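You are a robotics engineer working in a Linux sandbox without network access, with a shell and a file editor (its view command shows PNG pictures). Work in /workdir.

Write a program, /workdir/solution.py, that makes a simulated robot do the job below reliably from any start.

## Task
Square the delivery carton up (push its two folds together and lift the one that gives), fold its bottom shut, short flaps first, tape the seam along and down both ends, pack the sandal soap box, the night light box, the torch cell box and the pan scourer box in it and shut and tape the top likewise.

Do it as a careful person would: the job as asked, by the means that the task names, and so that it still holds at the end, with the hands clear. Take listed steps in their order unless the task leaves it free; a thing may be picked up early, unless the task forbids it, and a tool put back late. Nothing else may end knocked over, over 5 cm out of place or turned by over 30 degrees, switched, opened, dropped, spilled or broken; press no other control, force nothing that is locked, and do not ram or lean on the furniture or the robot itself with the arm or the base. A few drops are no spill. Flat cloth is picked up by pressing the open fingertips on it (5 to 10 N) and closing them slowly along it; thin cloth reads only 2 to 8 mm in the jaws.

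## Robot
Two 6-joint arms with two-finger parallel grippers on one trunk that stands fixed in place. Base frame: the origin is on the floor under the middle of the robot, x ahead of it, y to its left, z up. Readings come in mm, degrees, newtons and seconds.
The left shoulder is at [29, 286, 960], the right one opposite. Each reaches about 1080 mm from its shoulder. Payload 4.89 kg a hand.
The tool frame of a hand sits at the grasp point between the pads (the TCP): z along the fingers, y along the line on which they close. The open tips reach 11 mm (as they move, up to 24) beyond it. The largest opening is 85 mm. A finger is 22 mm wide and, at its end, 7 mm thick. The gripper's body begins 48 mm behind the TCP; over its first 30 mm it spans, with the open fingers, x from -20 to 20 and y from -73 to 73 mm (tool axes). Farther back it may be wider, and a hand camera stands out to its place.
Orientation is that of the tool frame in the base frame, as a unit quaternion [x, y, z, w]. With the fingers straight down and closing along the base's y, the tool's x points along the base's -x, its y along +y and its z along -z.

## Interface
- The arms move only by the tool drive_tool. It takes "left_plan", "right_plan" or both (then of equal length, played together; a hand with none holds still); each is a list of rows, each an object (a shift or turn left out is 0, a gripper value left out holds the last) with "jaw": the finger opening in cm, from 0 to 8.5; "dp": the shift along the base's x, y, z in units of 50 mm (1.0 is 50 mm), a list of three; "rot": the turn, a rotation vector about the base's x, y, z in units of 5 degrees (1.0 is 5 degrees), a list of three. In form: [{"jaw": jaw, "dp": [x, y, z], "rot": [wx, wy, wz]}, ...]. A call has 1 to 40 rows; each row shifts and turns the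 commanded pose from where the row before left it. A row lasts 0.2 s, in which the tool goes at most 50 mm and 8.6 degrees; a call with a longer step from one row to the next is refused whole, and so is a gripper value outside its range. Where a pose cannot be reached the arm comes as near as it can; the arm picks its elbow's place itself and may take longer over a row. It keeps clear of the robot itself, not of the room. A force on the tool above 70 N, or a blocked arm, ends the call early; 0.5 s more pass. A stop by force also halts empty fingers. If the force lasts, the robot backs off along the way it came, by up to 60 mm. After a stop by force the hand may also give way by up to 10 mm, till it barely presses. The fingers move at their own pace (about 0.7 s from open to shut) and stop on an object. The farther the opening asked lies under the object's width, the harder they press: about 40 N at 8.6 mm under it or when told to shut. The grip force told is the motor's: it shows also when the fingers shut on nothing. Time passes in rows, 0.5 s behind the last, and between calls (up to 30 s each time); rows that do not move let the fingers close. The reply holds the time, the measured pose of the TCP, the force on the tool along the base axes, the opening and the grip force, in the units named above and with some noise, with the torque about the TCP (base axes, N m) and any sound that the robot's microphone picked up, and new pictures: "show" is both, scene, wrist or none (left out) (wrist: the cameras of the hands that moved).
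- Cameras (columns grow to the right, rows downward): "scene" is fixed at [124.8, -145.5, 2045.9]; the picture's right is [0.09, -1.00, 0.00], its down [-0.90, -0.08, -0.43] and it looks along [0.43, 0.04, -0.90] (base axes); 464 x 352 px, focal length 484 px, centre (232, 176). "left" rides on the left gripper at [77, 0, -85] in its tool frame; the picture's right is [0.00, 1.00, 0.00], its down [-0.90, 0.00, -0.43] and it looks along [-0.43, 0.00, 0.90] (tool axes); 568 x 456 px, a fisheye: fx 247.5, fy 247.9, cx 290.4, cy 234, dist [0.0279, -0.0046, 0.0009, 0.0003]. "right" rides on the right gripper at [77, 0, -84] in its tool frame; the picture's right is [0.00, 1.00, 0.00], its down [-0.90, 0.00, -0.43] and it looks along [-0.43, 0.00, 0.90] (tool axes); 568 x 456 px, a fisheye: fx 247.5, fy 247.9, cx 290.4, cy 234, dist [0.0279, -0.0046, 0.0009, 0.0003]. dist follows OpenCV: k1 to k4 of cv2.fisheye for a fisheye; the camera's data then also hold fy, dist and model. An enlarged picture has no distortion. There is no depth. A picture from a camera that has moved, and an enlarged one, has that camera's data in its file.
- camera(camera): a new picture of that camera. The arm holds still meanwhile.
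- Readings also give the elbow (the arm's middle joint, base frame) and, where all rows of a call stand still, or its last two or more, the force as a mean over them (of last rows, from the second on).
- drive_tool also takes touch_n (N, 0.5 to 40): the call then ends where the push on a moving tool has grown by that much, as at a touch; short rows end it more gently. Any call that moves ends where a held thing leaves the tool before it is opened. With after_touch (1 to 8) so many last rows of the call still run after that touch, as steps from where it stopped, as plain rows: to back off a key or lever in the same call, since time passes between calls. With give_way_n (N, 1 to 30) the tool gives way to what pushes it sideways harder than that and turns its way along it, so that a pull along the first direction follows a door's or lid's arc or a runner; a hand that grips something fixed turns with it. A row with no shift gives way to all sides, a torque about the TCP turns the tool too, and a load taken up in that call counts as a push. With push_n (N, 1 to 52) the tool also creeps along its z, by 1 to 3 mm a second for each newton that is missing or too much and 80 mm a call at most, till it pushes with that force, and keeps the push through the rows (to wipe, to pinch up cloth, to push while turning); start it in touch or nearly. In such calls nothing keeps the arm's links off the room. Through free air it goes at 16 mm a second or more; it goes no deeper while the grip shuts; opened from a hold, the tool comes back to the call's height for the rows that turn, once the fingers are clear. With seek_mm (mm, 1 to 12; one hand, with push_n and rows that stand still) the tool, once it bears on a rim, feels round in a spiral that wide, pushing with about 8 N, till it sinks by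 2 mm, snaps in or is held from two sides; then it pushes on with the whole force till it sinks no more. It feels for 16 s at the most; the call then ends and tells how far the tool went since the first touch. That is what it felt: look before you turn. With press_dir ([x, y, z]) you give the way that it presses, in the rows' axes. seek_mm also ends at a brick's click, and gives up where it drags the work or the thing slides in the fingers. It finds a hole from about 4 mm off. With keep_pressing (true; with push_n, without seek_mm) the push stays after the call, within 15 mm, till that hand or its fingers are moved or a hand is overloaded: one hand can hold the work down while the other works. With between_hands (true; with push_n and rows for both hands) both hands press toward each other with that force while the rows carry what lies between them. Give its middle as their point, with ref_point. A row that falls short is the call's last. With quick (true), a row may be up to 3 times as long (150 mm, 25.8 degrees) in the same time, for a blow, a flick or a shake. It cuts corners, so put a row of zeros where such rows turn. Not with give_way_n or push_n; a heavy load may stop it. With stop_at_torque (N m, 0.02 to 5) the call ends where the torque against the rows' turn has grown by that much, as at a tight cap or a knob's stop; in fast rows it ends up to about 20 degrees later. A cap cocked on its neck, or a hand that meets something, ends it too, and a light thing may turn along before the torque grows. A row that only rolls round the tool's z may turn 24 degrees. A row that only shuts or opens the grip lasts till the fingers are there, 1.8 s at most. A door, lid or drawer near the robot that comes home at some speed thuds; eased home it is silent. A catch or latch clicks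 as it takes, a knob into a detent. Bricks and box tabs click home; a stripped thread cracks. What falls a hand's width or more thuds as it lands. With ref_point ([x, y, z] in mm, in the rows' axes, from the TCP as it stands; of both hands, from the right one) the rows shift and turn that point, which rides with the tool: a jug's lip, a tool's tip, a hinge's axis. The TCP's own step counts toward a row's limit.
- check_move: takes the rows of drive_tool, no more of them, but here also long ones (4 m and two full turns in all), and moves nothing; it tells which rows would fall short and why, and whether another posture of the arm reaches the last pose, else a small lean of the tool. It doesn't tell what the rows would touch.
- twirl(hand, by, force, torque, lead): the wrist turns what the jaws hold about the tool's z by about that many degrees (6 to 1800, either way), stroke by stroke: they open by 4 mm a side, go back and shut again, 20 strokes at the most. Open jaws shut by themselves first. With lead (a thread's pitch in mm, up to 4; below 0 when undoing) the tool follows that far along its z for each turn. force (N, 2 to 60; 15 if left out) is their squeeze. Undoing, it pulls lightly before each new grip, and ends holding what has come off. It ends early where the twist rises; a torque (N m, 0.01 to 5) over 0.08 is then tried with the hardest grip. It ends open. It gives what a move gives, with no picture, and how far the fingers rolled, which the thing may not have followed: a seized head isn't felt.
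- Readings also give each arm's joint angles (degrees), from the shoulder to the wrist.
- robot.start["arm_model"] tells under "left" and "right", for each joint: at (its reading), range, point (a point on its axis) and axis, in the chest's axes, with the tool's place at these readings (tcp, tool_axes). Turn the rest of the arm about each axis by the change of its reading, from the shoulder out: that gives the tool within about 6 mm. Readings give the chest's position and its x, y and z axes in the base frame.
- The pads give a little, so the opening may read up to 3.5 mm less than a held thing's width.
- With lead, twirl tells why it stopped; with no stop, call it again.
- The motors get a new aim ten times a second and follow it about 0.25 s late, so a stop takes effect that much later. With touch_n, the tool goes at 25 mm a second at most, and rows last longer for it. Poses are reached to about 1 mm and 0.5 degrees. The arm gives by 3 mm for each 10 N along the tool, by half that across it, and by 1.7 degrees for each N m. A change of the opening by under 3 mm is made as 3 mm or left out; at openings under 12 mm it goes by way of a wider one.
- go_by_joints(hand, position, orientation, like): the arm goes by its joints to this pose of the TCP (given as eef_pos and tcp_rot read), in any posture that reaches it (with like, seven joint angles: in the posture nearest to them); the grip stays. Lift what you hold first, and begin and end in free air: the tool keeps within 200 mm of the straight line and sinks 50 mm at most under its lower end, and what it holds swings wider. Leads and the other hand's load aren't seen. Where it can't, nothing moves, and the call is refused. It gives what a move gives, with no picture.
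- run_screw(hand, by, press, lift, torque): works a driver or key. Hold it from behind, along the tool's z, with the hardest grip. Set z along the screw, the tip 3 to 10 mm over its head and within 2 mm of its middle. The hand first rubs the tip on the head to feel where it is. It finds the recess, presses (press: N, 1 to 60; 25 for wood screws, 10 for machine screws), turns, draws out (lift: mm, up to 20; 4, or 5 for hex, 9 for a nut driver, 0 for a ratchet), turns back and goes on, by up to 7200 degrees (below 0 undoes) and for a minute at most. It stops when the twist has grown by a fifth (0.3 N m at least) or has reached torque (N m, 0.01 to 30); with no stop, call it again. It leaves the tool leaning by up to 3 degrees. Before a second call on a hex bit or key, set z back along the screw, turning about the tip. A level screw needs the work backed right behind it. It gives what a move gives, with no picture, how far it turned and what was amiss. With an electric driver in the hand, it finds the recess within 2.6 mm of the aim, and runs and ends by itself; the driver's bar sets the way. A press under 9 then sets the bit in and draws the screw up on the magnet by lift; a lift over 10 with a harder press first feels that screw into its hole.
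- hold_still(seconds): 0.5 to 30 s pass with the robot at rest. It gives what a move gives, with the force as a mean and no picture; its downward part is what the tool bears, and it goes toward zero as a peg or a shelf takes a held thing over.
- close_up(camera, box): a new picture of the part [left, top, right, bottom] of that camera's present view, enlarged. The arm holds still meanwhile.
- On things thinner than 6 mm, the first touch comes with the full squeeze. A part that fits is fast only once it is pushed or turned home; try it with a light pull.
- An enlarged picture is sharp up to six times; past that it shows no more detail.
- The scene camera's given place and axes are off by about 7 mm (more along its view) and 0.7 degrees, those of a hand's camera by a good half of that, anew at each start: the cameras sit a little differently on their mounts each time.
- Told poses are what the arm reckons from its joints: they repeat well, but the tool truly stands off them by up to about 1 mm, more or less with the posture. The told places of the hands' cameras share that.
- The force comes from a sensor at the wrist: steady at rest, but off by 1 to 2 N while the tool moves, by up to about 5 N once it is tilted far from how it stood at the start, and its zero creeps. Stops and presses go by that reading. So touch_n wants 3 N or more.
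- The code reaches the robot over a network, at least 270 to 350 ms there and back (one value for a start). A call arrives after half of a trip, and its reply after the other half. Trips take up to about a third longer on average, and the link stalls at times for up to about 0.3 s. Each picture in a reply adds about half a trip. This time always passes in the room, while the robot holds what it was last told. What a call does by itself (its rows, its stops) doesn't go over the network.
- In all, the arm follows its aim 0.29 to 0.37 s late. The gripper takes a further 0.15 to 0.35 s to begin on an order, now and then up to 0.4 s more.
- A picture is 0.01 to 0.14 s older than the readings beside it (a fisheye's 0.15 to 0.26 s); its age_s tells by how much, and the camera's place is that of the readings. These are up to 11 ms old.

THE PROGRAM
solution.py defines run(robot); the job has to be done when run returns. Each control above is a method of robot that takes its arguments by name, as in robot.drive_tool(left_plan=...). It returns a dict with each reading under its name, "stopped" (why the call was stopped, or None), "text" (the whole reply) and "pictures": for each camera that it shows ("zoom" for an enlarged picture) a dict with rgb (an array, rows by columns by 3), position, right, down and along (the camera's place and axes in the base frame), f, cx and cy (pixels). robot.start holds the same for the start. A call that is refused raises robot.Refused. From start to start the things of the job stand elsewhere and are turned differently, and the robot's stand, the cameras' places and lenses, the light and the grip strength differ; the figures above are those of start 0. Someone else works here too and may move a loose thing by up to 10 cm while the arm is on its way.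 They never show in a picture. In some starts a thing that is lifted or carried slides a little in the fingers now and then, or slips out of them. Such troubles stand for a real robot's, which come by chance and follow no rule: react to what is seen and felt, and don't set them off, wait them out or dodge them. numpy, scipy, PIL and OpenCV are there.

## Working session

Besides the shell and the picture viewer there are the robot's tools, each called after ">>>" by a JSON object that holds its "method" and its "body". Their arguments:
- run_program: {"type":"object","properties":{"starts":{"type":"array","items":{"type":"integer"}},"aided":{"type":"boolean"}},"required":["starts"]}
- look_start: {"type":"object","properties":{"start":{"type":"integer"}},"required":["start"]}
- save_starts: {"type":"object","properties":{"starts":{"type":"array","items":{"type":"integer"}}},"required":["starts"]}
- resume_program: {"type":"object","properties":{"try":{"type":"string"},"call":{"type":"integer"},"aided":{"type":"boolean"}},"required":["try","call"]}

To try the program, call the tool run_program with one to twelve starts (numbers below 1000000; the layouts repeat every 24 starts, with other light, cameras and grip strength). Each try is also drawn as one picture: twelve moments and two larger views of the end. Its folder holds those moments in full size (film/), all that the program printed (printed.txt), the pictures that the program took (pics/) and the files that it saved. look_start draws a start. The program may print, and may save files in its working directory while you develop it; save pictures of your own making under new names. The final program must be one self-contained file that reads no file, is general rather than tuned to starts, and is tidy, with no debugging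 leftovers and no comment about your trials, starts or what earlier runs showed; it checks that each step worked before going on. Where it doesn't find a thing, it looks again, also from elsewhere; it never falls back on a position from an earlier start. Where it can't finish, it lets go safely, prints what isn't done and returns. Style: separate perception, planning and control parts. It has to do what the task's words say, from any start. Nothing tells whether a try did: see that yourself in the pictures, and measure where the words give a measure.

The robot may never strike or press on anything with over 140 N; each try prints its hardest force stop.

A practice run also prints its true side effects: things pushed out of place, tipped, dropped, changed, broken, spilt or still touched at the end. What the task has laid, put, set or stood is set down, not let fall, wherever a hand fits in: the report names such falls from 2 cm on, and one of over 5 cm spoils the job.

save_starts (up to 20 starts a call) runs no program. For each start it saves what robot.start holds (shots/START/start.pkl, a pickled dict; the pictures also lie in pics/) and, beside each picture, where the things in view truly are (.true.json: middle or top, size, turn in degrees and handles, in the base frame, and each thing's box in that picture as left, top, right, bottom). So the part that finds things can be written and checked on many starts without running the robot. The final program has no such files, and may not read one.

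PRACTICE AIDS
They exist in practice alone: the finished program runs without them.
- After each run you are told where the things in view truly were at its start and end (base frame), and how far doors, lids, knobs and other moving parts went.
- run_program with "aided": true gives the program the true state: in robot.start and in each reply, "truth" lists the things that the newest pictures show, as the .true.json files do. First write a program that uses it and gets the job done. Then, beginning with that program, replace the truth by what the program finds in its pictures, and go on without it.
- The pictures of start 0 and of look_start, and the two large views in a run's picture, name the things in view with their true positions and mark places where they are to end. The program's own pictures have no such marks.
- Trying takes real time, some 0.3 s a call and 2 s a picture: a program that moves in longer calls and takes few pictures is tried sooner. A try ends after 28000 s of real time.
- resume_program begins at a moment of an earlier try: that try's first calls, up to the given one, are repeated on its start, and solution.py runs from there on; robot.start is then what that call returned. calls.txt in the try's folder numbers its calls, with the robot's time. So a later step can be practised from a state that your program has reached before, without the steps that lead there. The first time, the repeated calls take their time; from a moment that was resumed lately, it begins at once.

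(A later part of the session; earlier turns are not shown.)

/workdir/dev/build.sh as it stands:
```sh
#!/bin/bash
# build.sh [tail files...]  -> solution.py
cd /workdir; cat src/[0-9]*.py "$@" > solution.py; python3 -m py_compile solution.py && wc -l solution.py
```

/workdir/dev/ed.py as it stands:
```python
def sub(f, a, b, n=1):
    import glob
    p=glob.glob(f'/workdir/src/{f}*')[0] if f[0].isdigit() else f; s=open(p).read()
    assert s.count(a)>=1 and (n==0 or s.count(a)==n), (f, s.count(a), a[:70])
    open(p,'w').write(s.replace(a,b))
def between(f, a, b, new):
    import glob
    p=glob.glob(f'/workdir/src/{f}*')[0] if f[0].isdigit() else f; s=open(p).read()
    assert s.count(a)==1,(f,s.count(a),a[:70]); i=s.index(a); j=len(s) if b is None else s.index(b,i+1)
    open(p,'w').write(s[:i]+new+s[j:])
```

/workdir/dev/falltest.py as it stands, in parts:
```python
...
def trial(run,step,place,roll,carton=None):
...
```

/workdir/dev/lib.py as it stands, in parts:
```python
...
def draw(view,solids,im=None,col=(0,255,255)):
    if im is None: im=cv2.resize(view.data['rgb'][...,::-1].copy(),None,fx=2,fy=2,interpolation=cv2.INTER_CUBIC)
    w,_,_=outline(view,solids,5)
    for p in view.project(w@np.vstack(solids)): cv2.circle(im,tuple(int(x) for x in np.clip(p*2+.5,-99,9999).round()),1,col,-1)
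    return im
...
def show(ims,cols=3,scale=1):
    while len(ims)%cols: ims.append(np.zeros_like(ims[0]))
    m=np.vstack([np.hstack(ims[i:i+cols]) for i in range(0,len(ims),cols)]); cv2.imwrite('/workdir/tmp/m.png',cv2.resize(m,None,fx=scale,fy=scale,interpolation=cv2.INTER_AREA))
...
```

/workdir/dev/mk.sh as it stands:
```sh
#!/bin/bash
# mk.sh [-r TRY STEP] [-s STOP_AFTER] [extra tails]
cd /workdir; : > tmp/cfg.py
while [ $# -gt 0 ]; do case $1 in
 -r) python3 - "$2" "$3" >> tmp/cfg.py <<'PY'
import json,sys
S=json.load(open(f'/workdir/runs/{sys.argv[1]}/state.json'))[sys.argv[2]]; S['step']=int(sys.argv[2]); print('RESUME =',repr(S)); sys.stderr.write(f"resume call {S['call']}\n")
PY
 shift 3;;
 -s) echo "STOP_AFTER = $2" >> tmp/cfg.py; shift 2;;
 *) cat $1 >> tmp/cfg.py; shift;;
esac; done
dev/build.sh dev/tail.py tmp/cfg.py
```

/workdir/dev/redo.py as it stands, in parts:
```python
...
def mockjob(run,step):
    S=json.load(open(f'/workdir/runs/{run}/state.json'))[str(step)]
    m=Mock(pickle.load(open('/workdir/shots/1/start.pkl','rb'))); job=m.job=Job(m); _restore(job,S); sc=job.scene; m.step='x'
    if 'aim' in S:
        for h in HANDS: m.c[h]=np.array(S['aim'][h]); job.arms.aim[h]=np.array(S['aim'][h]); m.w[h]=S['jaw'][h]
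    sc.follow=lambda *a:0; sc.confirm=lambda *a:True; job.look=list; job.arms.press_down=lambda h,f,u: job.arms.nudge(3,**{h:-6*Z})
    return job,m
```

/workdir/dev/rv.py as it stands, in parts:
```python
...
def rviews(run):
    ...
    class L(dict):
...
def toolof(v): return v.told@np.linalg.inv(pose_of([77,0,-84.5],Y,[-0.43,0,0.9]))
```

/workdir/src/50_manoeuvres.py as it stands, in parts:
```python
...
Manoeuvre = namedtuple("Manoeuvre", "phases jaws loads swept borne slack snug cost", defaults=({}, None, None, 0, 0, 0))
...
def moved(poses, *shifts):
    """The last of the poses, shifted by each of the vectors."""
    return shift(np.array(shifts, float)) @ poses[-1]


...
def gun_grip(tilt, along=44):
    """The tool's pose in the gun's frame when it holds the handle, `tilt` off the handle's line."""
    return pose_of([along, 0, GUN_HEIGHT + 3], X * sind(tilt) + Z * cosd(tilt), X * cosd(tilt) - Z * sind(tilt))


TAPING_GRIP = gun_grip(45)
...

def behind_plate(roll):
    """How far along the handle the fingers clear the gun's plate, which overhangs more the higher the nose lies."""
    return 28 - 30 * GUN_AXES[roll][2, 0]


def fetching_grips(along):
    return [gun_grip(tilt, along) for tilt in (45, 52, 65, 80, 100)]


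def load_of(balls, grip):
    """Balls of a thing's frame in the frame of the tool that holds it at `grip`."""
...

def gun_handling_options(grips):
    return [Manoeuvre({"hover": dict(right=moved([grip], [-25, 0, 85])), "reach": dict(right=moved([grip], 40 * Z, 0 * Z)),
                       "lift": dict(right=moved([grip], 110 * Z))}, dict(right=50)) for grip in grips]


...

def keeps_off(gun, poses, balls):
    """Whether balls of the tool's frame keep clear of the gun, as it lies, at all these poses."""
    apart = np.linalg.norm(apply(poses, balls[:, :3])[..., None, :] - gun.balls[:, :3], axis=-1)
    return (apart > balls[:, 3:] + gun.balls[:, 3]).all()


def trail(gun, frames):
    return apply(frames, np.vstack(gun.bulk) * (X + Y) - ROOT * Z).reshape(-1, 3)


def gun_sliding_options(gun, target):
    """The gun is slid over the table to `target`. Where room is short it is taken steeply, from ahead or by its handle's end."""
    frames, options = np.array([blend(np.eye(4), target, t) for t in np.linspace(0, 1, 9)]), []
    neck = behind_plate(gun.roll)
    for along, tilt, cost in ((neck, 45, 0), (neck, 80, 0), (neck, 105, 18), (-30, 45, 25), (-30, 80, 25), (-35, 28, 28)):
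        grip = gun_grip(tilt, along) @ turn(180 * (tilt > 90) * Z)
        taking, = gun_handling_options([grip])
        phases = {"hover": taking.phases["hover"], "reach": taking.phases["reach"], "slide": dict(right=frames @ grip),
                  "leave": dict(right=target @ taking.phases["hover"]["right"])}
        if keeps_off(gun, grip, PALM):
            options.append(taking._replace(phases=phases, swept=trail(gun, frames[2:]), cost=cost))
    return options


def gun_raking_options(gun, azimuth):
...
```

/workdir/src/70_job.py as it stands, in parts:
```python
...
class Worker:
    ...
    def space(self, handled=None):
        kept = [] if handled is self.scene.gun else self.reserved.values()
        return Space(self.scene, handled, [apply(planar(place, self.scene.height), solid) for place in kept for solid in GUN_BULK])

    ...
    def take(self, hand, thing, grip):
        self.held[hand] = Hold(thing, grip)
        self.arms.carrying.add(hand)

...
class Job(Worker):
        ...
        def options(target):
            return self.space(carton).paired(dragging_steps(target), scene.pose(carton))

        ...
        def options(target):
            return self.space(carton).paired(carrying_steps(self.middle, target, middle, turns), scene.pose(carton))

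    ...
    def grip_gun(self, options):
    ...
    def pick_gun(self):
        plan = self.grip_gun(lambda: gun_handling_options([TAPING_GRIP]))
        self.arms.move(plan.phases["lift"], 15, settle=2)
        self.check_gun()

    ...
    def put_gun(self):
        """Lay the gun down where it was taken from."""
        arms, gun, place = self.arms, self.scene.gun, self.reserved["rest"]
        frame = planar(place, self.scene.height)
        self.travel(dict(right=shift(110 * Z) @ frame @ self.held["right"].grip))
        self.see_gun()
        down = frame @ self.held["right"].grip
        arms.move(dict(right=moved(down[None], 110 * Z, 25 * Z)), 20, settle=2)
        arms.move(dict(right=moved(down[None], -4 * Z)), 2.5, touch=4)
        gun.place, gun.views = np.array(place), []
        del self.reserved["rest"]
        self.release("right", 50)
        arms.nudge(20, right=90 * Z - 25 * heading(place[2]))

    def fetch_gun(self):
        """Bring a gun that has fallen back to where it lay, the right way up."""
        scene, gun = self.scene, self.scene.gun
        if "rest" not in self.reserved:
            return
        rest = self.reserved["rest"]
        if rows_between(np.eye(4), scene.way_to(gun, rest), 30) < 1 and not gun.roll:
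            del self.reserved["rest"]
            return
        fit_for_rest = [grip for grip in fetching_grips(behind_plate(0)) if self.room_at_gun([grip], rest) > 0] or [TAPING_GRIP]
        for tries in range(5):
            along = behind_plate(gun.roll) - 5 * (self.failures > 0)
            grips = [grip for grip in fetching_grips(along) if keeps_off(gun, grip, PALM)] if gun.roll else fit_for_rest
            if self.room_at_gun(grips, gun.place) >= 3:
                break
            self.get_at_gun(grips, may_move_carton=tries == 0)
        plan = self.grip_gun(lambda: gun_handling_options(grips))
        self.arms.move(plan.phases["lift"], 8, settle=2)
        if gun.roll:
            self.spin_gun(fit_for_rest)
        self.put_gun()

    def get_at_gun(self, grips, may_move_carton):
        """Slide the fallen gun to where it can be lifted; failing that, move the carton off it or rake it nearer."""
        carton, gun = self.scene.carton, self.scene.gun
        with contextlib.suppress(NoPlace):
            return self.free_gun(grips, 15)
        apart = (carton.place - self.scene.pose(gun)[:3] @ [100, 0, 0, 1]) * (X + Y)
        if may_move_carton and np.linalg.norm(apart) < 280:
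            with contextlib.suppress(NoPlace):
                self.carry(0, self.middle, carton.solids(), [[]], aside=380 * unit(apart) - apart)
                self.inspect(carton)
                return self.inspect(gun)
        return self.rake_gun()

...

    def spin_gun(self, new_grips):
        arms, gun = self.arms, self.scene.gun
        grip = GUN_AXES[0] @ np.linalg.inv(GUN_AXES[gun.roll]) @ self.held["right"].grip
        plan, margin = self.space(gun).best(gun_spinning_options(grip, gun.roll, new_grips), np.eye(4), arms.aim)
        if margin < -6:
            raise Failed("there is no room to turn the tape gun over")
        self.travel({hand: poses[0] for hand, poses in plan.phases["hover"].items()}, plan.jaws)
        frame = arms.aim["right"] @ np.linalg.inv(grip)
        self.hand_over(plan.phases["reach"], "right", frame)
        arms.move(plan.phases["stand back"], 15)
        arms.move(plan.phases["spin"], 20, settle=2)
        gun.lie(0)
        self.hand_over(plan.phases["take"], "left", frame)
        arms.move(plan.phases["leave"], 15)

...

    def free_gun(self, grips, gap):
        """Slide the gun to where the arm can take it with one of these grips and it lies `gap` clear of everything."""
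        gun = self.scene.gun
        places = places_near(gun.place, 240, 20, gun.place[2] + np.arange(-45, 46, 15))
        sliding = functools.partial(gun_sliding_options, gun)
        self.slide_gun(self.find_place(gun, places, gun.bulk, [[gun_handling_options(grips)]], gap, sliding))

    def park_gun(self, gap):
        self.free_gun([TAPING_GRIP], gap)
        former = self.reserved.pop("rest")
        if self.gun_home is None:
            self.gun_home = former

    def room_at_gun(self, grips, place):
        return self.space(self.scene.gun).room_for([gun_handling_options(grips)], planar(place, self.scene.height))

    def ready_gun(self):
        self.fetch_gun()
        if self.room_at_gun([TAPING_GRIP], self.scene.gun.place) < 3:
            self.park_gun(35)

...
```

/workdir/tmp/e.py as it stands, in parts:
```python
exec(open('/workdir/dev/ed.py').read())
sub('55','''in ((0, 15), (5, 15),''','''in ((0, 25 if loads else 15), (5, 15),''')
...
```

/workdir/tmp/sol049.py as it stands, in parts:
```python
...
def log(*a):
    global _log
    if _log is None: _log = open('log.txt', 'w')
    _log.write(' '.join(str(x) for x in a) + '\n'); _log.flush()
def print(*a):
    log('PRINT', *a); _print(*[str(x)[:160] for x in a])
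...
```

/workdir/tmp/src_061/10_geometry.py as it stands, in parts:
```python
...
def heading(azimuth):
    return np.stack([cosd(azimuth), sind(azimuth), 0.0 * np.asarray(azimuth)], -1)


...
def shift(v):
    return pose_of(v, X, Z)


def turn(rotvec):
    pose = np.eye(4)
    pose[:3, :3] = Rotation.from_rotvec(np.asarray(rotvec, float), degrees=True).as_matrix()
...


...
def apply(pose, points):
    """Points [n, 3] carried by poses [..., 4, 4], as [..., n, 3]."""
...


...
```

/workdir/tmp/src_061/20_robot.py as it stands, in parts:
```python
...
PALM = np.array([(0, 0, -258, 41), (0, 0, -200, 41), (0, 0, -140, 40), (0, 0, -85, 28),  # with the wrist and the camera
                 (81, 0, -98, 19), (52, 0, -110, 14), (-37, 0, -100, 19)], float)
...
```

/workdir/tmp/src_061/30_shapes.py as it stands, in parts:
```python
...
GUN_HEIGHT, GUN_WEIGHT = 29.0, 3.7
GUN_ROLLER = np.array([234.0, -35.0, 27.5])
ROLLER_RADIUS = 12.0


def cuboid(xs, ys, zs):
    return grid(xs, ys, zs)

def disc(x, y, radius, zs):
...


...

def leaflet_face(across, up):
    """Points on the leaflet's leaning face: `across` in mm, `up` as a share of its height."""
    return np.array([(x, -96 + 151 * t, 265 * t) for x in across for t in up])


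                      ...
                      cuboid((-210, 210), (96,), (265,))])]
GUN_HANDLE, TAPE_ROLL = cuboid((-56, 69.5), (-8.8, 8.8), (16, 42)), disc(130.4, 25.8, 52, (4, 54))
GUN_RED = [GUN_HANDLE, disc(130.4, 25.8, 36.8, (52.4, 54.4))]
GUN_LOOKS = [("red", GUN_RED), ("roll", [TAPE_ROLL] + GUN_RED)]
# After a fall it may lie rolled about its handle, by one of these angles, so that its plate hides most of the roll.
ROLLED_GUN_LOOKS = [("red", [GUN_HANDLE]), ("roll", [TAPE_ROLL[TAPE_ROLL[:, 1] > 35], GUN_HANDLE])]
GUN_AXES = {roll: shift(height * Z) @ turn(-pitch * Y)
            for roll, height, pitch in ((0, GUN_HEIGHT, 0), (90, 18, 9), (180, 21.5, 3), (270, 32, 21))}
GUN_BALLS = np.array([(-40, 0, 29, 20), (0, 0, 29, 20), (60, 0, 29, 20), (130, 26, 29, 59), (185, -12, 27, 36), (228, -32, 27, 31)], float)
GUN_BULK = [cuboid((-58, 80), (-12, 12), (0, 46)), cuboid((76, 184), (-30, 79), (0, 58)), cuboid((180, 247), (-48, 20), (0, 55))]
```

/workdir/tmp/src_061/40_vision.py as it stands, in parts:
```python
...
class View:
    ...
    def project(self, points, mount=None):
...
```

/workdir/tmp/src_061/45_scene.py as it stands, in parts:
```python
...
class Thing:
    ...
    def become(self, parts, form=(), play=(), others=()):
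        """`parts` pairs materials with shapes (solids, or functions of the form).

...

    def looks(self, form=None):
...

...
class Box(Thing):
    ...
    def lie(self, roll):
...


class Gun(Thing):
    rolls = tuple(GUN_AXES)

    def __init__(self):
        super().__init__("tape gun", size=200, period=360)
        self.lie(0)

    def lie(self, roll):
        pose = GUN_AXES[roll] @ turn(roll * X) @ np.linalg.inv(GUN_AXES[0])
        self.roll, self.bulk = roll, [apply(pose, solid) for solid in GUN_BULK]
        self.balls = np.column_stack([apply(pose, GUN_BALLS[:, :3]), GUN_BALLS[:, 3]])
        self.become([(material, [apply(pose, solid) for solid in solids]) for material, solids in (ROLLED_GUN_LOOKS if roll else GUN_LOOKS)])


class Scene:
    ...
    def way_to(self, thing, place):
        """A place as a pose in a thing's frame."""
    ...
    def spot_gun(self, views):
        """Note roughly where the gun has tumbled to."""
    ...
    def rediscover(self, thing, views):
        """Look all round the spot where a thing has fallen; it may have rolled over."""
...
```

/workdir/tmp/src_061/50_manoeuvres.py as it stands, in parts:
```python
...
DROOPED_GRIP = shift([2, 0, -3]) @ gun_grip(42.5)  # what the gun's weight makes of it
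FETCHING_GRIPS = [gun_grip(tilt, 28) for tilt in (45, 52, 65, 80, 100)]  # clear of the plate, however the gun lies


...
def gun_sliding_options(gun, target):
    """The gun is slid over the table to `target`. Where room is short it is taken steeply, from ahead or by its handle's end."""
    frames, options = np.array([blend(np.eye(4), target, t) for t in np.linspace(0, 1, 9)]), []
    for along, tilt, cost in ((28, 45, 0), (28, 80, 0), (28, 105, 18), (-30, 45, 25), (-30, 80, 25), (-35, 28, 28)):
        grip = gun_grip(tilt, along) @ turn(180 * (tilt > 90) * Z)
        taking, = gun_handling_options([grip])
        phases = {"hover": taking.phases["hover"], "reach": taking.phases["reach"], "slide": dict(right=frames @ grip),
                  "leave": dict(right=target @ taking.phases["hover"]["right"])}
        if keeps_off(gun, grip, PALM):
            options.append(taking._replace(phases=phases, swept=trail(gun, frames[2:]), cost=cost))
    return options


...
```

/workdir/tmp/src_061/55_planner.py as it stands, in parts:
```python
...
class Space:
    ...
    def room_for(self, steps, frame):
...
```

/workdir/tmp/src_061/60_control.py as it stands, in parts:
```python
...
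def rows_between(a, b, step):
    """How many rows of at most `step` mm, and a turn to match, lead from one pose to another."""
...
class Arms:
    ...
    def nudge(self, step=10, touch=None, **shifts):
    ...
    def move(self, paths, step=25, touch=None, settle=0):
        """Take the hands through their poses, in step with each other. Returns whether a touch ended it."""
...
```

```bash
cd /workdir; python3 - <<'E'
exec(open('/workdir/dev/ed.py').read())
sub('30','''GUN_ROLLER = np.array([234.0, -35.0, 27.5])
''','''GUN_HUB, GUN_ROLLER = np.array([130.4, 25.8, GUN_HEIGHT]), np.array([234.0, -35.0, 27.5])
''')
sub('30','''ROLLER_RADIUS = 12.0
''','''ROLLER_RADIUS = 12.0
# After a fall it may lie rolled about its handle. For each angle of roll: the hub's height and the handle's usual pitch.
ON_NOSE = -90  # with its handle in the air
GUN_POSTURES = {0: (GUN_HEIGHT, 0), 90: (64, 9), 180: (30, 0), 270: (54, 21), ON_NOSE: (52, -50)}
''')
sub('30','''def leaflet_face(''','''def gun_lying(roll, pitch=0):
    """The gun's pose over the point of the table under its handle."""
    pose = turn(-pitch * Y) @ turn(roll * X) @ shift(-GUN_HEIGHT * Z)
    return shift(Z * (GUN_POSTURES[roll][0] - apply(pose, GUN_HUB)[2])) @ pose


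def leaflet_face(''')
sub('30','disc(130.4, 25.8, 52','disc(*GUN_HUB[:2], 52')
sub('30','disc(130.4, 25.8, 36.8','disc(*GUN_HUB[:2], 36.8')
sub('30','''# After a fall it may lie rolled about its handle, by one of these angles, so that its plate hides most of the roll.
''','''# Where it lies rolled over, its plate hides most of the roll.
''')
sub('30','''GUN_AXES = {roll: shift(height * Z) @ turn(-pitch * Y)
            for roll, height, pitch in ((0, GUN_HEIGHT, 0), (90, 18, 9), (180, 21.5, 3), (270, 32, 21))}
''','')
sub('45','''class Gun(Thing):
    rolls = tuple(GUN_AXES)
''','''class Gun(Thing):
    """Where it lies rolled over, its form is its handle's pitch."""
    rolls = tuple(GUN_POSTURES)
''')
sub('45','''        pose = GUN_AXES[roll] @ turn(roll * X) @ np.linalg.inv(GUN_AXES[0])
        self.roll, self.bulk = roll, [apply(pose, solid) for solid in GUN_BULK]
        self.balls = np.column_stack([apply(pose, GUN_BALLS[:, :3]), GUN_BALLS[:, 3]])
        self.become([(material, [apply(pose, solid) for solid in solids]) for material, solids in (ROLLED_GUN_LOOKS if roll else GUN_LOOKS)])
''','''        self.roll = roll
        if roll:
            parts = [(material, functools.partial(self._laid, solids)) for material, solids in ROLLED_GUN_LOOKS]
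            self.become(parts, [GUN_POSTURES[roll][1]], [5])
        else:
            self.become(GUN_LOOKS)

    def _laid(self, solids, *form):
        pose = gun_lying(self.roll, *form)
        return [apply(pose, solid) for solid in solids]

    def solids(self):
        return self._laid(GUN_BULK, *self.form)

    @property
    def lying(self):
        return gun_lying(self.roll, *self.form)

    @property
    def balls(self):
        return np.column_stack([apply(self.lying, GUN_BALLS[:, :3]), GUN_BALLS[:, 3]])
''')
sub('50','''

def behind_plate(roll):
    """How far along the handle the fingers clear the gun's plate, which overhangs more the higher the nose lies."""
    return 28 - 30 * GUN_AXES[roll][2, 0]


def fetching_grips(along):
    return [gun_grip(tilt, along) for tilt in (45, 52, 65, 80, 100)]
''','''FETCHING_GRIPS = [gun_grip(tilt, 28) for tilt in (45, 52, 65, 80, 100)]  # clear of the plate
''')
sub('50','''def gun_handling_options(grips):
    return [Manoeuvre({"hover": dict(right=moved([grip], [-25, 0, 85])), "reach": dict(right=moved([grip], 40 * Z, 0 * Z)),
                       "lift": dict(right=moved([grip], 110 * Z))}, dict(right=50)) for grip in grips]
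''','''def keeps_off(gun, poses, balls):
    """Whether balls of the tool's frame keep clear of the gun, as it lies, at all these poses."""
    apart = np.linalg.norm(apply(poses, balls[:, :3])[..., None, :] - gun.balls[:, :3], axis=-1)
    return (apart > balls[:, 3:] + gun.balls[:, 3]).all()


def handle_frame(gun):
    """The frame in which the grips of an upright gun fit this one. The higher its nose lies, the more its plate overhangs."""
    if gun.roll == ON_NOSE:
        return gun.lying
    rise = apply(gun.lying, FETCHING_GRIPS[0][0, 3] * X + GUN_HEIGHT * Z)[2] - GUN_HEIGHT
    return shift(max(rise, 0) * Z - 30 * max(gun.lying[2, 0], 0) * X)


def gun_handling_options(grips, frame=np.eye(4)):
    return [Manoeuvre({"hover": dict(right=frame @ moved([grip], [-25, 0, 85])), "reach": dict(right=frame @ moved([grip], 40 * Z, 0 * Z)),
                       "lift": dict(right=moved([frame @ grip], 110 * Z))}, dict(right=50)) for grip in grips]


def gun_fetching_options(gun, grips):
    """The gun is taken as it lies, with those of the grips that leave room for the palm."""
    frame = handle_frame(gun)
    return gun_handling_options([grip for grip in grips if keeps_off(gun, frame @ grip, PALM)], frame)
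''')
sub('50','''def keeps_off(gun, poses, balls):
    """Whether balls of the tool's frame keep clear of the gun, as it lies, at all these poses."""
    apart = np.linalg.norm(apply(poses, balls[:, :3])[..., None, :] - gun.balls[:, :3], axis=-1)
    return (apart > balls[:, 3:] + gun.balls[:, 3]).all()


def trail(gun, frames):
    return apply(frames, np.vstack(gun.bulk)''','''def trail(gun, frames):
    return apply(frames, np.vstack(gun.solids())''')
sub('50','''    neck = behind_plate(gun.roll)
    for along, tilt, cost in ((neck, 45, 0), (neck, 80, 0), (neck, 105, 18), (-30, 45, 25), (-30, 80, 25), (-35, 28, 28)):
        grip = gun_grip(tilt, along) @ turn(180 * (tilt > 90) * Z)
        taking, = gun_handling_options([grip])
        phases = {"hover": taking.phases["hover"], "reach": taking.phases["reach"], "slide": dict(right=frames @ grip),
                  "leave": dict(right=target @ taking.phases["hover"]["right"])}
        if keeps_off(gun, grip, PALM):
            options.append(taking._replace(phases=phases, swept=trail(gun, frames[2:]), cost=cost))
''','''    for along, tilt, cost in ((28, 45, 0), (28, 80, 0), (28, 105, 18), (-30, 45, 25), (-30, 80, 25), (-35, 28, 28)):
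        for taking in gun_fetching_options(gun, [gun_grip(tilt, along) @ turn(180 * (tilt > 90) * Z)]):
            hover, reach = taking.phases["hover"], taking.phases["reach"]
            phases = {"hover": hover, "reach": reach, "slide": dict(right=frames @ reach["right"][-1]),
                      "leave": dict(right=target @ hover["right"])}
            options.append(taking._replace(phases=phases, swept=trail(gun, frames[2:]), cost=cost))
''')
E
sed -i 's/g\.bulk/g.solids()/' dev/fallen.py dev/falltest.py; sed -n '/^def apply/,/^def [a-z]/p;/^def moved/,/^def [a-z]/p;/^def fingertip/,/^def [a-z]/p;/^def places_near/,$p' src/10_geometry.py src/50_manoeuvres.py src/55_planner.py | head -60; head -5 dev/redo.py
```

```text
def apply(pose, points):
    """Points [n, 3] carried by poses [..., 4, 4], as [..., n, 3]."""
    return points @ np.swapaxes(pose[..., :3, :3], -1, -2) + pose[..., None, :3, 3]


def difference(a, b):
def fingertip(point, z, x, jaw, edge=0.0):
    """Tool poses that put the fingertips' middle, moved by `edge` along the tool's x, at points."""
    return pose_of(point, x, z).reshape(-1, 4, 4) @ shift([-edge, 0, -tip_length(jaw)])


def leaning(lean, toward):
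def moved(poses, *shifts):
    """The last of the poses, shifted by each of the vectors."""
    return shift(np.array(shifts, float)) @ poses[-1]


FEELING_SPOTS = np.array([(x, y, 0) for x in (-170, 0, 150, 320) for y in (-185, -80, 0, 80, 185) if abs(x - 75) > 100 or abs(y) > 125])


def feeling_options(spots):
def places_near(place, reach, step, yaws, pivot=0.0):
    """Places about `place`, the nearest first. `pivot` is the shape's middle along its x."""
    steps = np.arange(-reach, reach + 1, step)
    offsets = grid(steps, steps, np.asarray(yaws) - place[2])
    offsets = offsets[np.argsort(np.linalg.norm(offsets * [1, 1, 2], axis=1), kind="stable")]
    return place + offsets + pivot * (heading(place[2]) - heading(place[2] + offsets[:, 2]))


# redo.py RUN STEP [LAST]: offline planning from a saved state
import sys; _a=sys.argv; __name__='x'
exec(open('/workdir/dev/dry.py').read())
import json
_t=open('/workdir/dev/tail.py').read(); exec(_t[_t.index('def _table('):_t.index('class Done')])
```

```bash
cd /workdir; python3 - <<'E'
exec(open('/workdir/dev/ed.py').read())
s=open('/workdir/src/70_job.py').read()
a=s.index('    def fetch_gun(self):'); b=s.index('    def get_at_gun(')
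s=s[:a]+'''    def fetch_gun(self):
        """Bring a gun that has fallen back to where it lay, the right way up."""
        scene, gun = self.scene, self.scene.gun
        rest = self.reserved.setdefault("rest", gun.place)
        if rows_between(np.eye(4), scene.way_to(gun, rest), 30) < 1 and not gun.roll:
            del self.reserved["rest"]
            return
        fit_for_rest = [grip for grip in FETCHING_GRIPS if self.room_at_gun(gun_handling_options([grip]), rest) > 0] or [TAPING_GRIP]

        def options():
            if gun.roll in (0, ON_NOSE):
                return gun_handling_options(fit_for_rest, gun.lying)
            return gun_fetching_options(gun, shift(-5 * min(self.failures, 1) * X) @ FETCHING_GRIPS)

        for tries in range(5):
            if self.room_at_gun(options(), gun.place) >= 3:
                break
            self.get_at_gun(options(), may_move_carton=tries == 0)
        self.arms.move(self.grip_gun(options).phases["lift"], 8, settle=2)
        grip = np.linalg.inv(gun.lying) @ self.held["right"].grip
        if gun.roll == ON_NOSE:
            gun.lie(0)
            self.take("right", gun, grip)
        elif gun.roll:
            self.spin_gun(shift(GUN_HEIGHT * Z) @ turn(gun.roll * X) @ shift(-GUN_HEIGHT * Z) @ grip, fit_for_rest)
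        self.put_gun()

'''+s[b:]
open('/workdir/src/70_job.py','w').write(s)
sub('70','def get_at_gun(self, grips, may_move_carton)','def get_at_gun(self, lifting, may_move_carton)')
sub('70','self.free_gun(grips, 15)','self.free_gun(lifting, 15)')
sub('70','''    def spin_gun(self, new_grips):
        arms, gun = self.arms, self.scene.gun
        grip = GUN_AXES[0] @ np.linalg.inv(GUN_AXES[gun.roll]) @ self.held["right"].grip
''','''    def spin_gun(self, grip, new_grips):
        """`grip` is how the gun would be held if it were not rolled."""
        arms, gun = self.arms, self.scene.gun
''')
sub('70','''    def free_gun(self, grips, gap):
        """Slide the gun to where the arm can take it with one of these grips and it lies `gap` clear of everything."""''','''    def free_gun(self, lifting, gap):
        """Slide the gun to where there is room for one of the `lifting` options and it lies `gap` clear of everything."""''')
sub('70','gun.bulk, [[gun_handling_options(grips)]]','gun.solids(), [[lifting]]')
sub('70','self.free_gun([TAPING_GRIP], gap)','self.free_gun(GUN_PICKING, gap)')
sub('70','''    def room_at_gun(self, grips, place):
        return self.space(self.scene.gun).room_for([gun_handling_options(grips)]''','''    def room_at_gun(self, options, place):
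        return self.space(self.scene.gun).room_for([options]''')
sub('70','self.room_at_gun([TAPING_GRIP], self','self.room_at_gun(GUN_PICKING, self')
sub('70','self.grip_gun(lambda: gun_handling_options([TAPING_GRIP]))','self.grip_gun(lambda: GUN_PICKING)')
sub('50','''def gun_fetching_options(''','''GUN_PICKING = gun_handling_options([TAPING_GRIP])


def gun_fetching_options(''')
sub('70','''        arms.nudge(20, right=90 * Z - 25 * heading(place[2]))
''','''        self.fallen = gun if gun.roll else None
        arms.nudge(20, right=90 * Z - 25 * heading(place[2]))
''')
E
cat > dev/fallen.py <<'E'
# fallen.py RUN[:k] ... : offline rediscover after the k-th fall (default last); draws the fits
exec(open('/workdir/dev/rv.py').read())
ims=[]
def fall_views(run,n):
    V=rviews(run); L=[l for l in open(f'/workdir/runs/{run}/log.txt')]
    ks=[i for i,l in enumerate(L) if 'rediscover tape' in l]; out=[]
    for k in ks:
        k0=[i for i,l in enumerate(L[:k]) if 'note_fall' in l or 'rake_gun' in l][-1]
        if 'rediscover' in ''.join(L[k0:k]) or 'out of sight' in L[k0-1]: continue
        out.append(([int(l.split()[0]) for l in L[k0:k] if ' cam ' in l],L[k]))
    return V,(out if n is None else [out[n]])
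if _a[0].endswith('fallen.py'):
  for arg in _a[1:]:
    run,_,n=arg.partition(':'); job,m=mockjob(run,5); sc=job.scene; g=sc.gun; V,falls=fall_views(run,int(n) if n else None)
    S=sc._search; sh=[]; sc._search=lambda *a:(lambda r:(sh.append('%.2f'%r.share),r)[1])(S(*a))
    for calls,line in falls:
        views=[V[c] for c in calls]; g.lie(0); sc.spot_gun(views[:6]); views=views[6:]; sh.clear()
        t=time.time(); ok=sc.rediscover(g,views); print(run,ok,g.roll,g.place,g.form,*sh,'| was',line[24:].strip()[:40],flush=True)
        for v in views[-2:]:
            sol=[apply(sc.pose(g),s) for _,ss in g.looks() for s in ss]; im=draw(v,sol); c=(v.project(apply(sc.pose(g)@g.lying,np.array([[80.,0,30]])))[0]*2).astype(int)
            ims.append(cv2.getRectSubPix(im,(480,400),(float(c[0]),float(c[1]))))
  show(ims,4 if len(ims)<13 else 8,1 if len(ims)<13 else .5)
E
dev/mk.sh; OMP_NUM_THREADS=1 python3 dev/fallen.py 062_start72 062_start73 062_start76 062_start77 062_start79
```

```text
2633 solution.pyTraceback (most recent call last):
  File "/workdir/dev/fallen.py", line 18, in <module>
    t=time.time(); ok=sc.rediscover(g,views); print(run,ok,g.roll,g.place,g.form,*sh,'| was',line[24:].strip()[:40],flush=True)
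                      ~~~~~~~~~~~~~^^^^^^^^^
  File "<string>", line 802, in rediscover
  File "/workdir/dev/fallen.py", line 15, in <lambda>
    S=sc._search; sh=[]; sc._search=lambda *a:(lambda r:(sh.append('%.2f'%r.share),r)[1])(S(*a))
                                                                                          ~^^^^
  File "<string>", line 762, in _search
  File "<string>", line 673, in looks
  File "<string>", line 713, in _laid
  File "<string>", line 311, in gun_lying
IndexError: index 2 is out of bounds for axis 0 with size 1
```

```bash
cd /workdir; python3 - <<'E'
exec(open('/workdir/dev/ed.py').read())
sub('30','apply(pose, GUN_HUB)[2]','apply(pose, GUN_HUB)[0, 2]')
sub('50','''    rise = apply(gun.lying, FETCHING_GRIPS[0][0, 3] * X + GUN_HEIGHT * Z)[2] - GUN_HEIGHT
''','''    rise = (gun.lying @ FETCHING_GRIPS[0])[2, 3] - GUN_HEIGHT
''')
E
dev/mk.sh; OMP_NUM_THREADS=1 python3 dev/fallen.py 062_start72 062_start73 062_start76 062_start77 062_start79
```

```text
2633 solution.py
062_start72 True 180 [ 929.4 -495.8  151.2] [2.8] 0.44 0.46 0.61 0.50 0.21 | was True [ 929.9 -495.8  151.3] 180
062_start73 True 270 [ 560.4 -551.4   77.1] [19.1] 0.35 0.52 0.36 0.72 0.26 | was True [ 561.4 -552.    77.7] 270
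062_start73 True -90 [ 638.2 -557.3   82.3] [-48.7] 0.27 0.28 0.25 0.34 0.75 | was False [ 694.  -696.    94.8] 0
062_start76 True -90 [ 939.7 -364.2   79.4] [-48.5] 0.20 0.29 0.23 0.26 0.66 | was False [ 950.  -304.   107.4] 0
062_start77 True -90 [ 817.1 -448.8   68. ] [-48.3] 0.16 0.21 0.18 0.21 0.68 | was False [ 838.  -392.    96.6] 0
062_start79 True -90 [ 664.9 -423.5   81.5] [-49.4] 0.26 0.26 0.19 0.27 0.69 | was False [ 726.  -512.   110.8] 0
```

View /workdir/tmp/m.png

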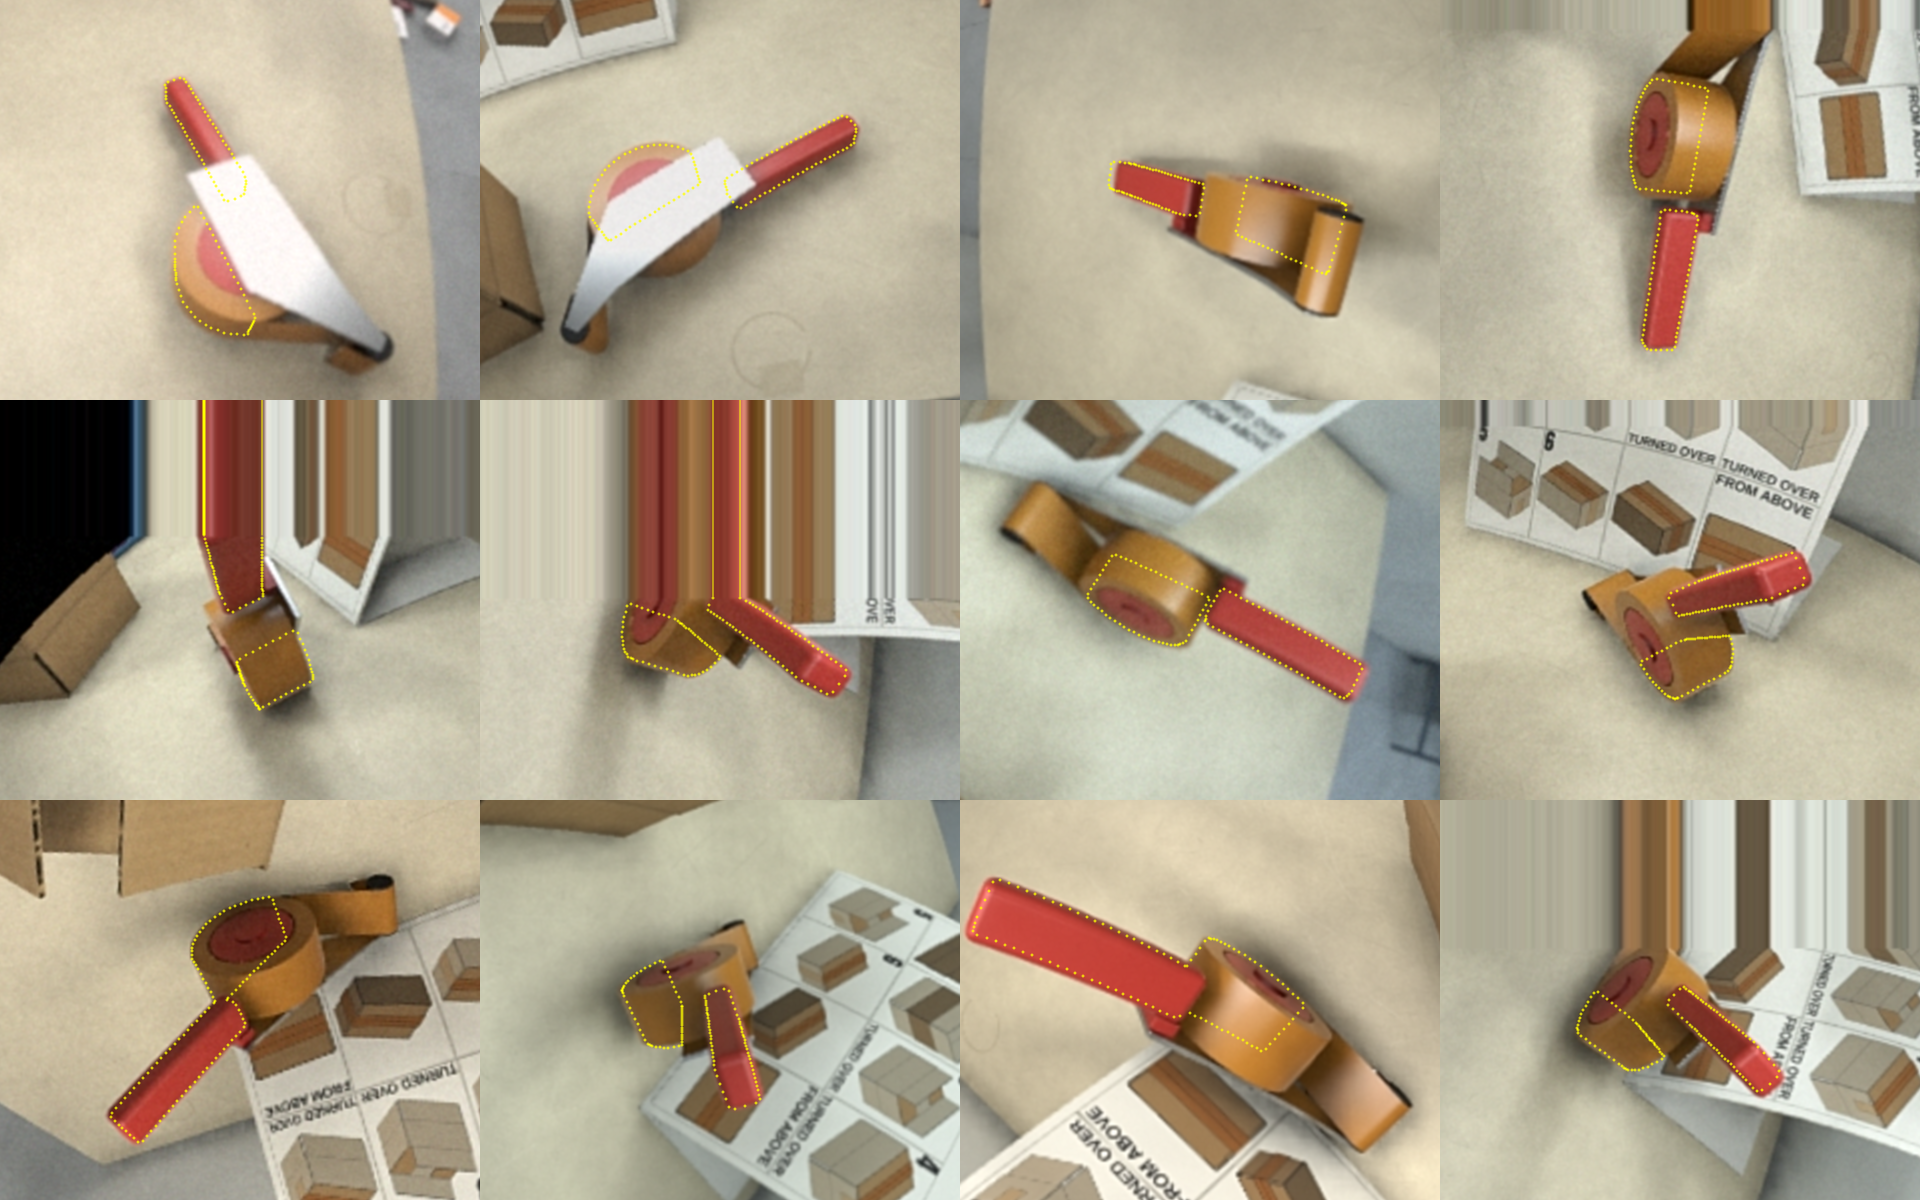

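```bash
cd /workdir; cat > tmp/v72.py <<'E'
exec(open('/workdir/dev/rv.py').read())
run='062_start72'; V=rviews(run); job,m=mockjob(run,5); sc=job.scene; g=sc.gun
g.lie(180); g.form[:]=3; g.place=np.array([927.8,-508.2,149.3]); ims=[]
T=toolof(V[122]); T[:3,3]=[904.8,-495,771]; G=np.linalg.inv(sc.pose(g))@T; print(G.round(2))
v=V[135]; tool=toolof(v)
for p in (0,-20,20):
    P=tool@turn(p*Y)@np.linalg.inv(G)
    ims.append(draw(v,[apply(P@g.lying,s) for s in (GUN_HANDLE,TAPE_ROLL)])[:,250:900])
show(ims,3,.7)
E
OMP_NUM_THREADS=1 python3 tmp/v72.py; grep -h -A2 "hand_over:22.. r1" runs/062_start{73,74,80,83,92,95}/log.txt | grep " L\[" | cut -c1-150; sed -n '/^127/,/^131/p' runs/062_start72/calls.txt | cut -c1-200
```

```text
[[ 1.  -0.  -0.2 26.5]
 [-0.  -1.  -0.   0.4]
 [-0.2  0.  -1.  31.2]
 [ 0.   0.   0.   1. ]]
  105 t360 hand_over:2262 r18 L[ 400.4    1.9 1200.7] F[0.4 0.2 1.3] w50/0 
  106 t362 hand_over:2263 r3 L[ 400.6    1.7 1201.2] F[ 1.7 -2.7  1.4] w34/41 
  113 t391 release:1776 r3 L[ 400.2    1.6 1201.2] F[0.  0.3 1.3] w50/0 
  190 t623 hand_over:2262 r17 L[ 394.9  115.8 1196.1] F[0.5 0.5 1. ] w50/0 
  191 t626 hand_over:2263 r3 L[ 395.1  115.5 1196.2] F[ 0.6 -0.8  1. ] w34/28 
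  198 t655 release:1776 r3 L[ 394.4  115.4 1196.3] F[0.2 0.8 0.3] w50/0 
  104 t361 hand_over:2262 r17 L[ 399.7    1.2 1202.5] F[ 1.5 -0.2 -0.8] w50/0 
  105 t363 hand_over:2263 r3 L[ 399.8    1.2 1202.6] F[ 1.4 -0.5 -1. ] w34/34 
  112 t392 release:1776 r3 L[ 399.5    1.1 1201.7] F[ 1.2 -0.2 -1.2] w50/0 
  144 t497 hand_over:2262 r18 L[ 399.9    0.6 1121.3] F[-0.5 -1.2  1.3] w50/0 
  145 t499 hand_over:2263 r3 L[ 400.2    0.4 1121.7] F[ 0.1 -2.5  1.3] w34/31 
  152 t529 release:1776 r3 L[ 399.6    0.5 1121.1] F[-0.4 -0.8  0.8] w50/0 
  209 t714 hand_over:2262 r17 L[ 400.4    1.4 1122.4] F[-0.2 -0.7  1.1] w50/0 
  210 t716 hand_over:2263 r3 L[ 400.8    1.1 1122.7] F[ 0.9 -2.   2. ] w34/31 
  217 t745 release:1776 r3 L[ 400.3    2.1 1122.2] F[-0.6 -0.5  1.1] w50/0 
  155 t521 hand_over:2262 r18 L[ 394.8  -14.3 1116.2] F[ 1.  -0.1  0.5] w50/0 
  156 t524 hand_over:2263 r3 L[ 394.8  -14.1 1116.2] F[0.4 0.6 0.3] w34/25 
  163 t554 release:1776 r3 L[ 396.1  -16.5 1113.6] F[1.  0.2 0.1] w51/0 
  280 t898 hand_over:2262 r18 L[ 406.9  119.  1202.3] F[-0.2  0.9 -0.7] w50/0 
  281 t901 hand_over:2263 r3 L[ 406.5  119.3 1202.3] F[-1.3  2.   0.2] w34/34 
  288 t930 release:1776 r3 L[ 407.5  118.2 1201.2] F[-0.2  0.5 -0.6] w50/0 
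127 437.3 s drive_tool
128 441.6 s drive_tool
129 444.3 s drive_tool
130 446.7 s drive_tool
131 448.5 s hold_still
```

View /workdir/tmp/m.png

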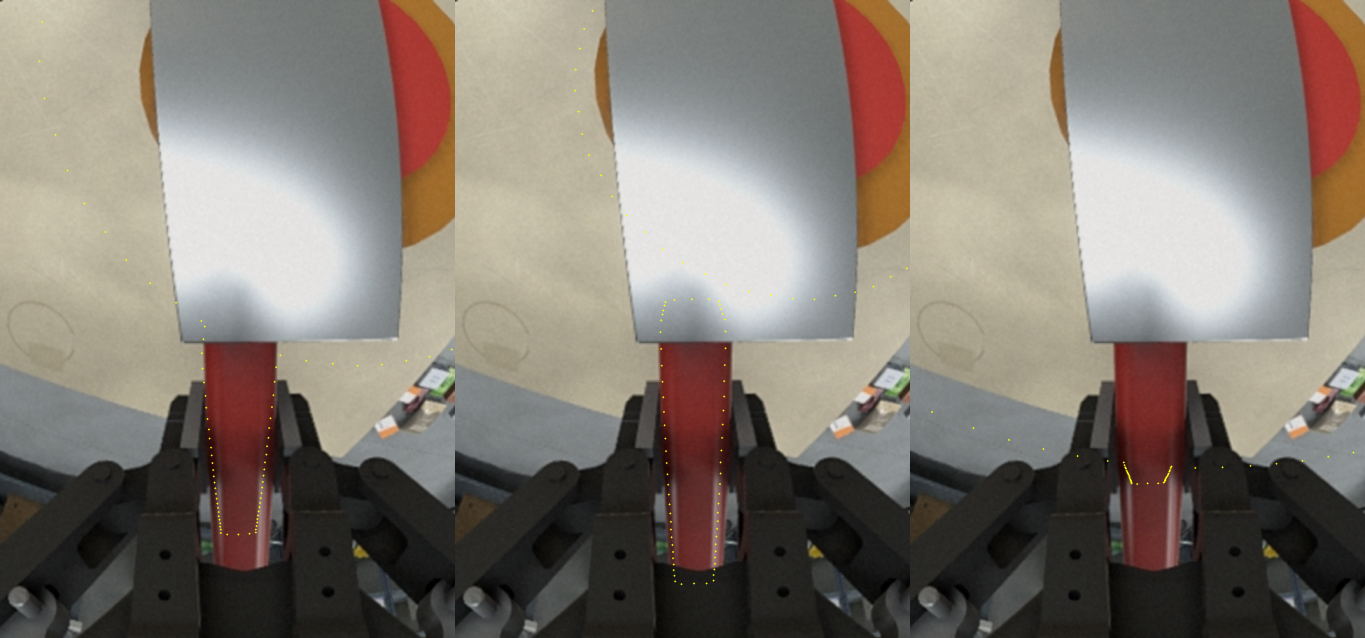

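```bash
cd /workdir; grep -h "place for\|locate carton" runs/062_start75/log.txt | tail -4 | cut -c1-120; cat > tmp/ft.py <<'E'
exec(open('/workdir/dev/falltest.py').read())
R=[]
for a in (('062_start73',6,[638.2,-557.3,82.3],-90),('062_start76',5,[939.7,-364.2,79.4],-90),('062_start77',5,[817.1,-448.8,68],-90),('062_start79',6,[664.9,-423.5,81.5],-90),
          ('062_start75',5,[650.3,-66.3,230.5],0),('062_start92',7,[863.4,-787.1,98.4],0),('062_start81',5,[1008.9,-645.6,65.5],270),('062_start72',5,[922,-616,54.],180)): R.append(trial(*a))
show([r[1] for r in R],4)
E
OMP_NUM_THREADS=1 python3 tmp/ft.py
```

```text
    locate carton [ 384.7 -203.1  -77.6   90.    90.    50.    52.5] share 0.85 moved 3.6 spread [0.3 0.5 0.2 4.  4.  1.
    place for carton [ 409.7 -128.1  -20. ]
    locate carton [ 384.1 -202.7  -78.    90.    90.    51.    53.5] share 0.63 moved 1.5 spread [0.3 0.6 0.2 4.  4.  0.
    locate carton [ 410.2 -128.3  -19.9   90.    90.    52.6   53.2] share 0.89 moved 0.7 spread [0.4 0.3 0.2 4.  4.  1.
73 6 [638, -557, 82] -90 [] ok 1s
76 5 [940, -364, 79] -90 [] ok 1s
77 5 [817, -449, 68] -90 ['slide'] ok 1s
79 6 [665, -424, 82] -90 [] ok 1s
75 5 [650, -66, 230] 0 [] FAIL the tape gun is out of reach 12s
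92 7 [863, -787, 98] 0 [] FAIL the tape gun is out of reach 1s
81 5 [1009, -646, 66] 270 [] FAIL the tape gun is out of reach 1s
72 5 [922, -616, 54] 180 ['spin_'] ok 4s
```

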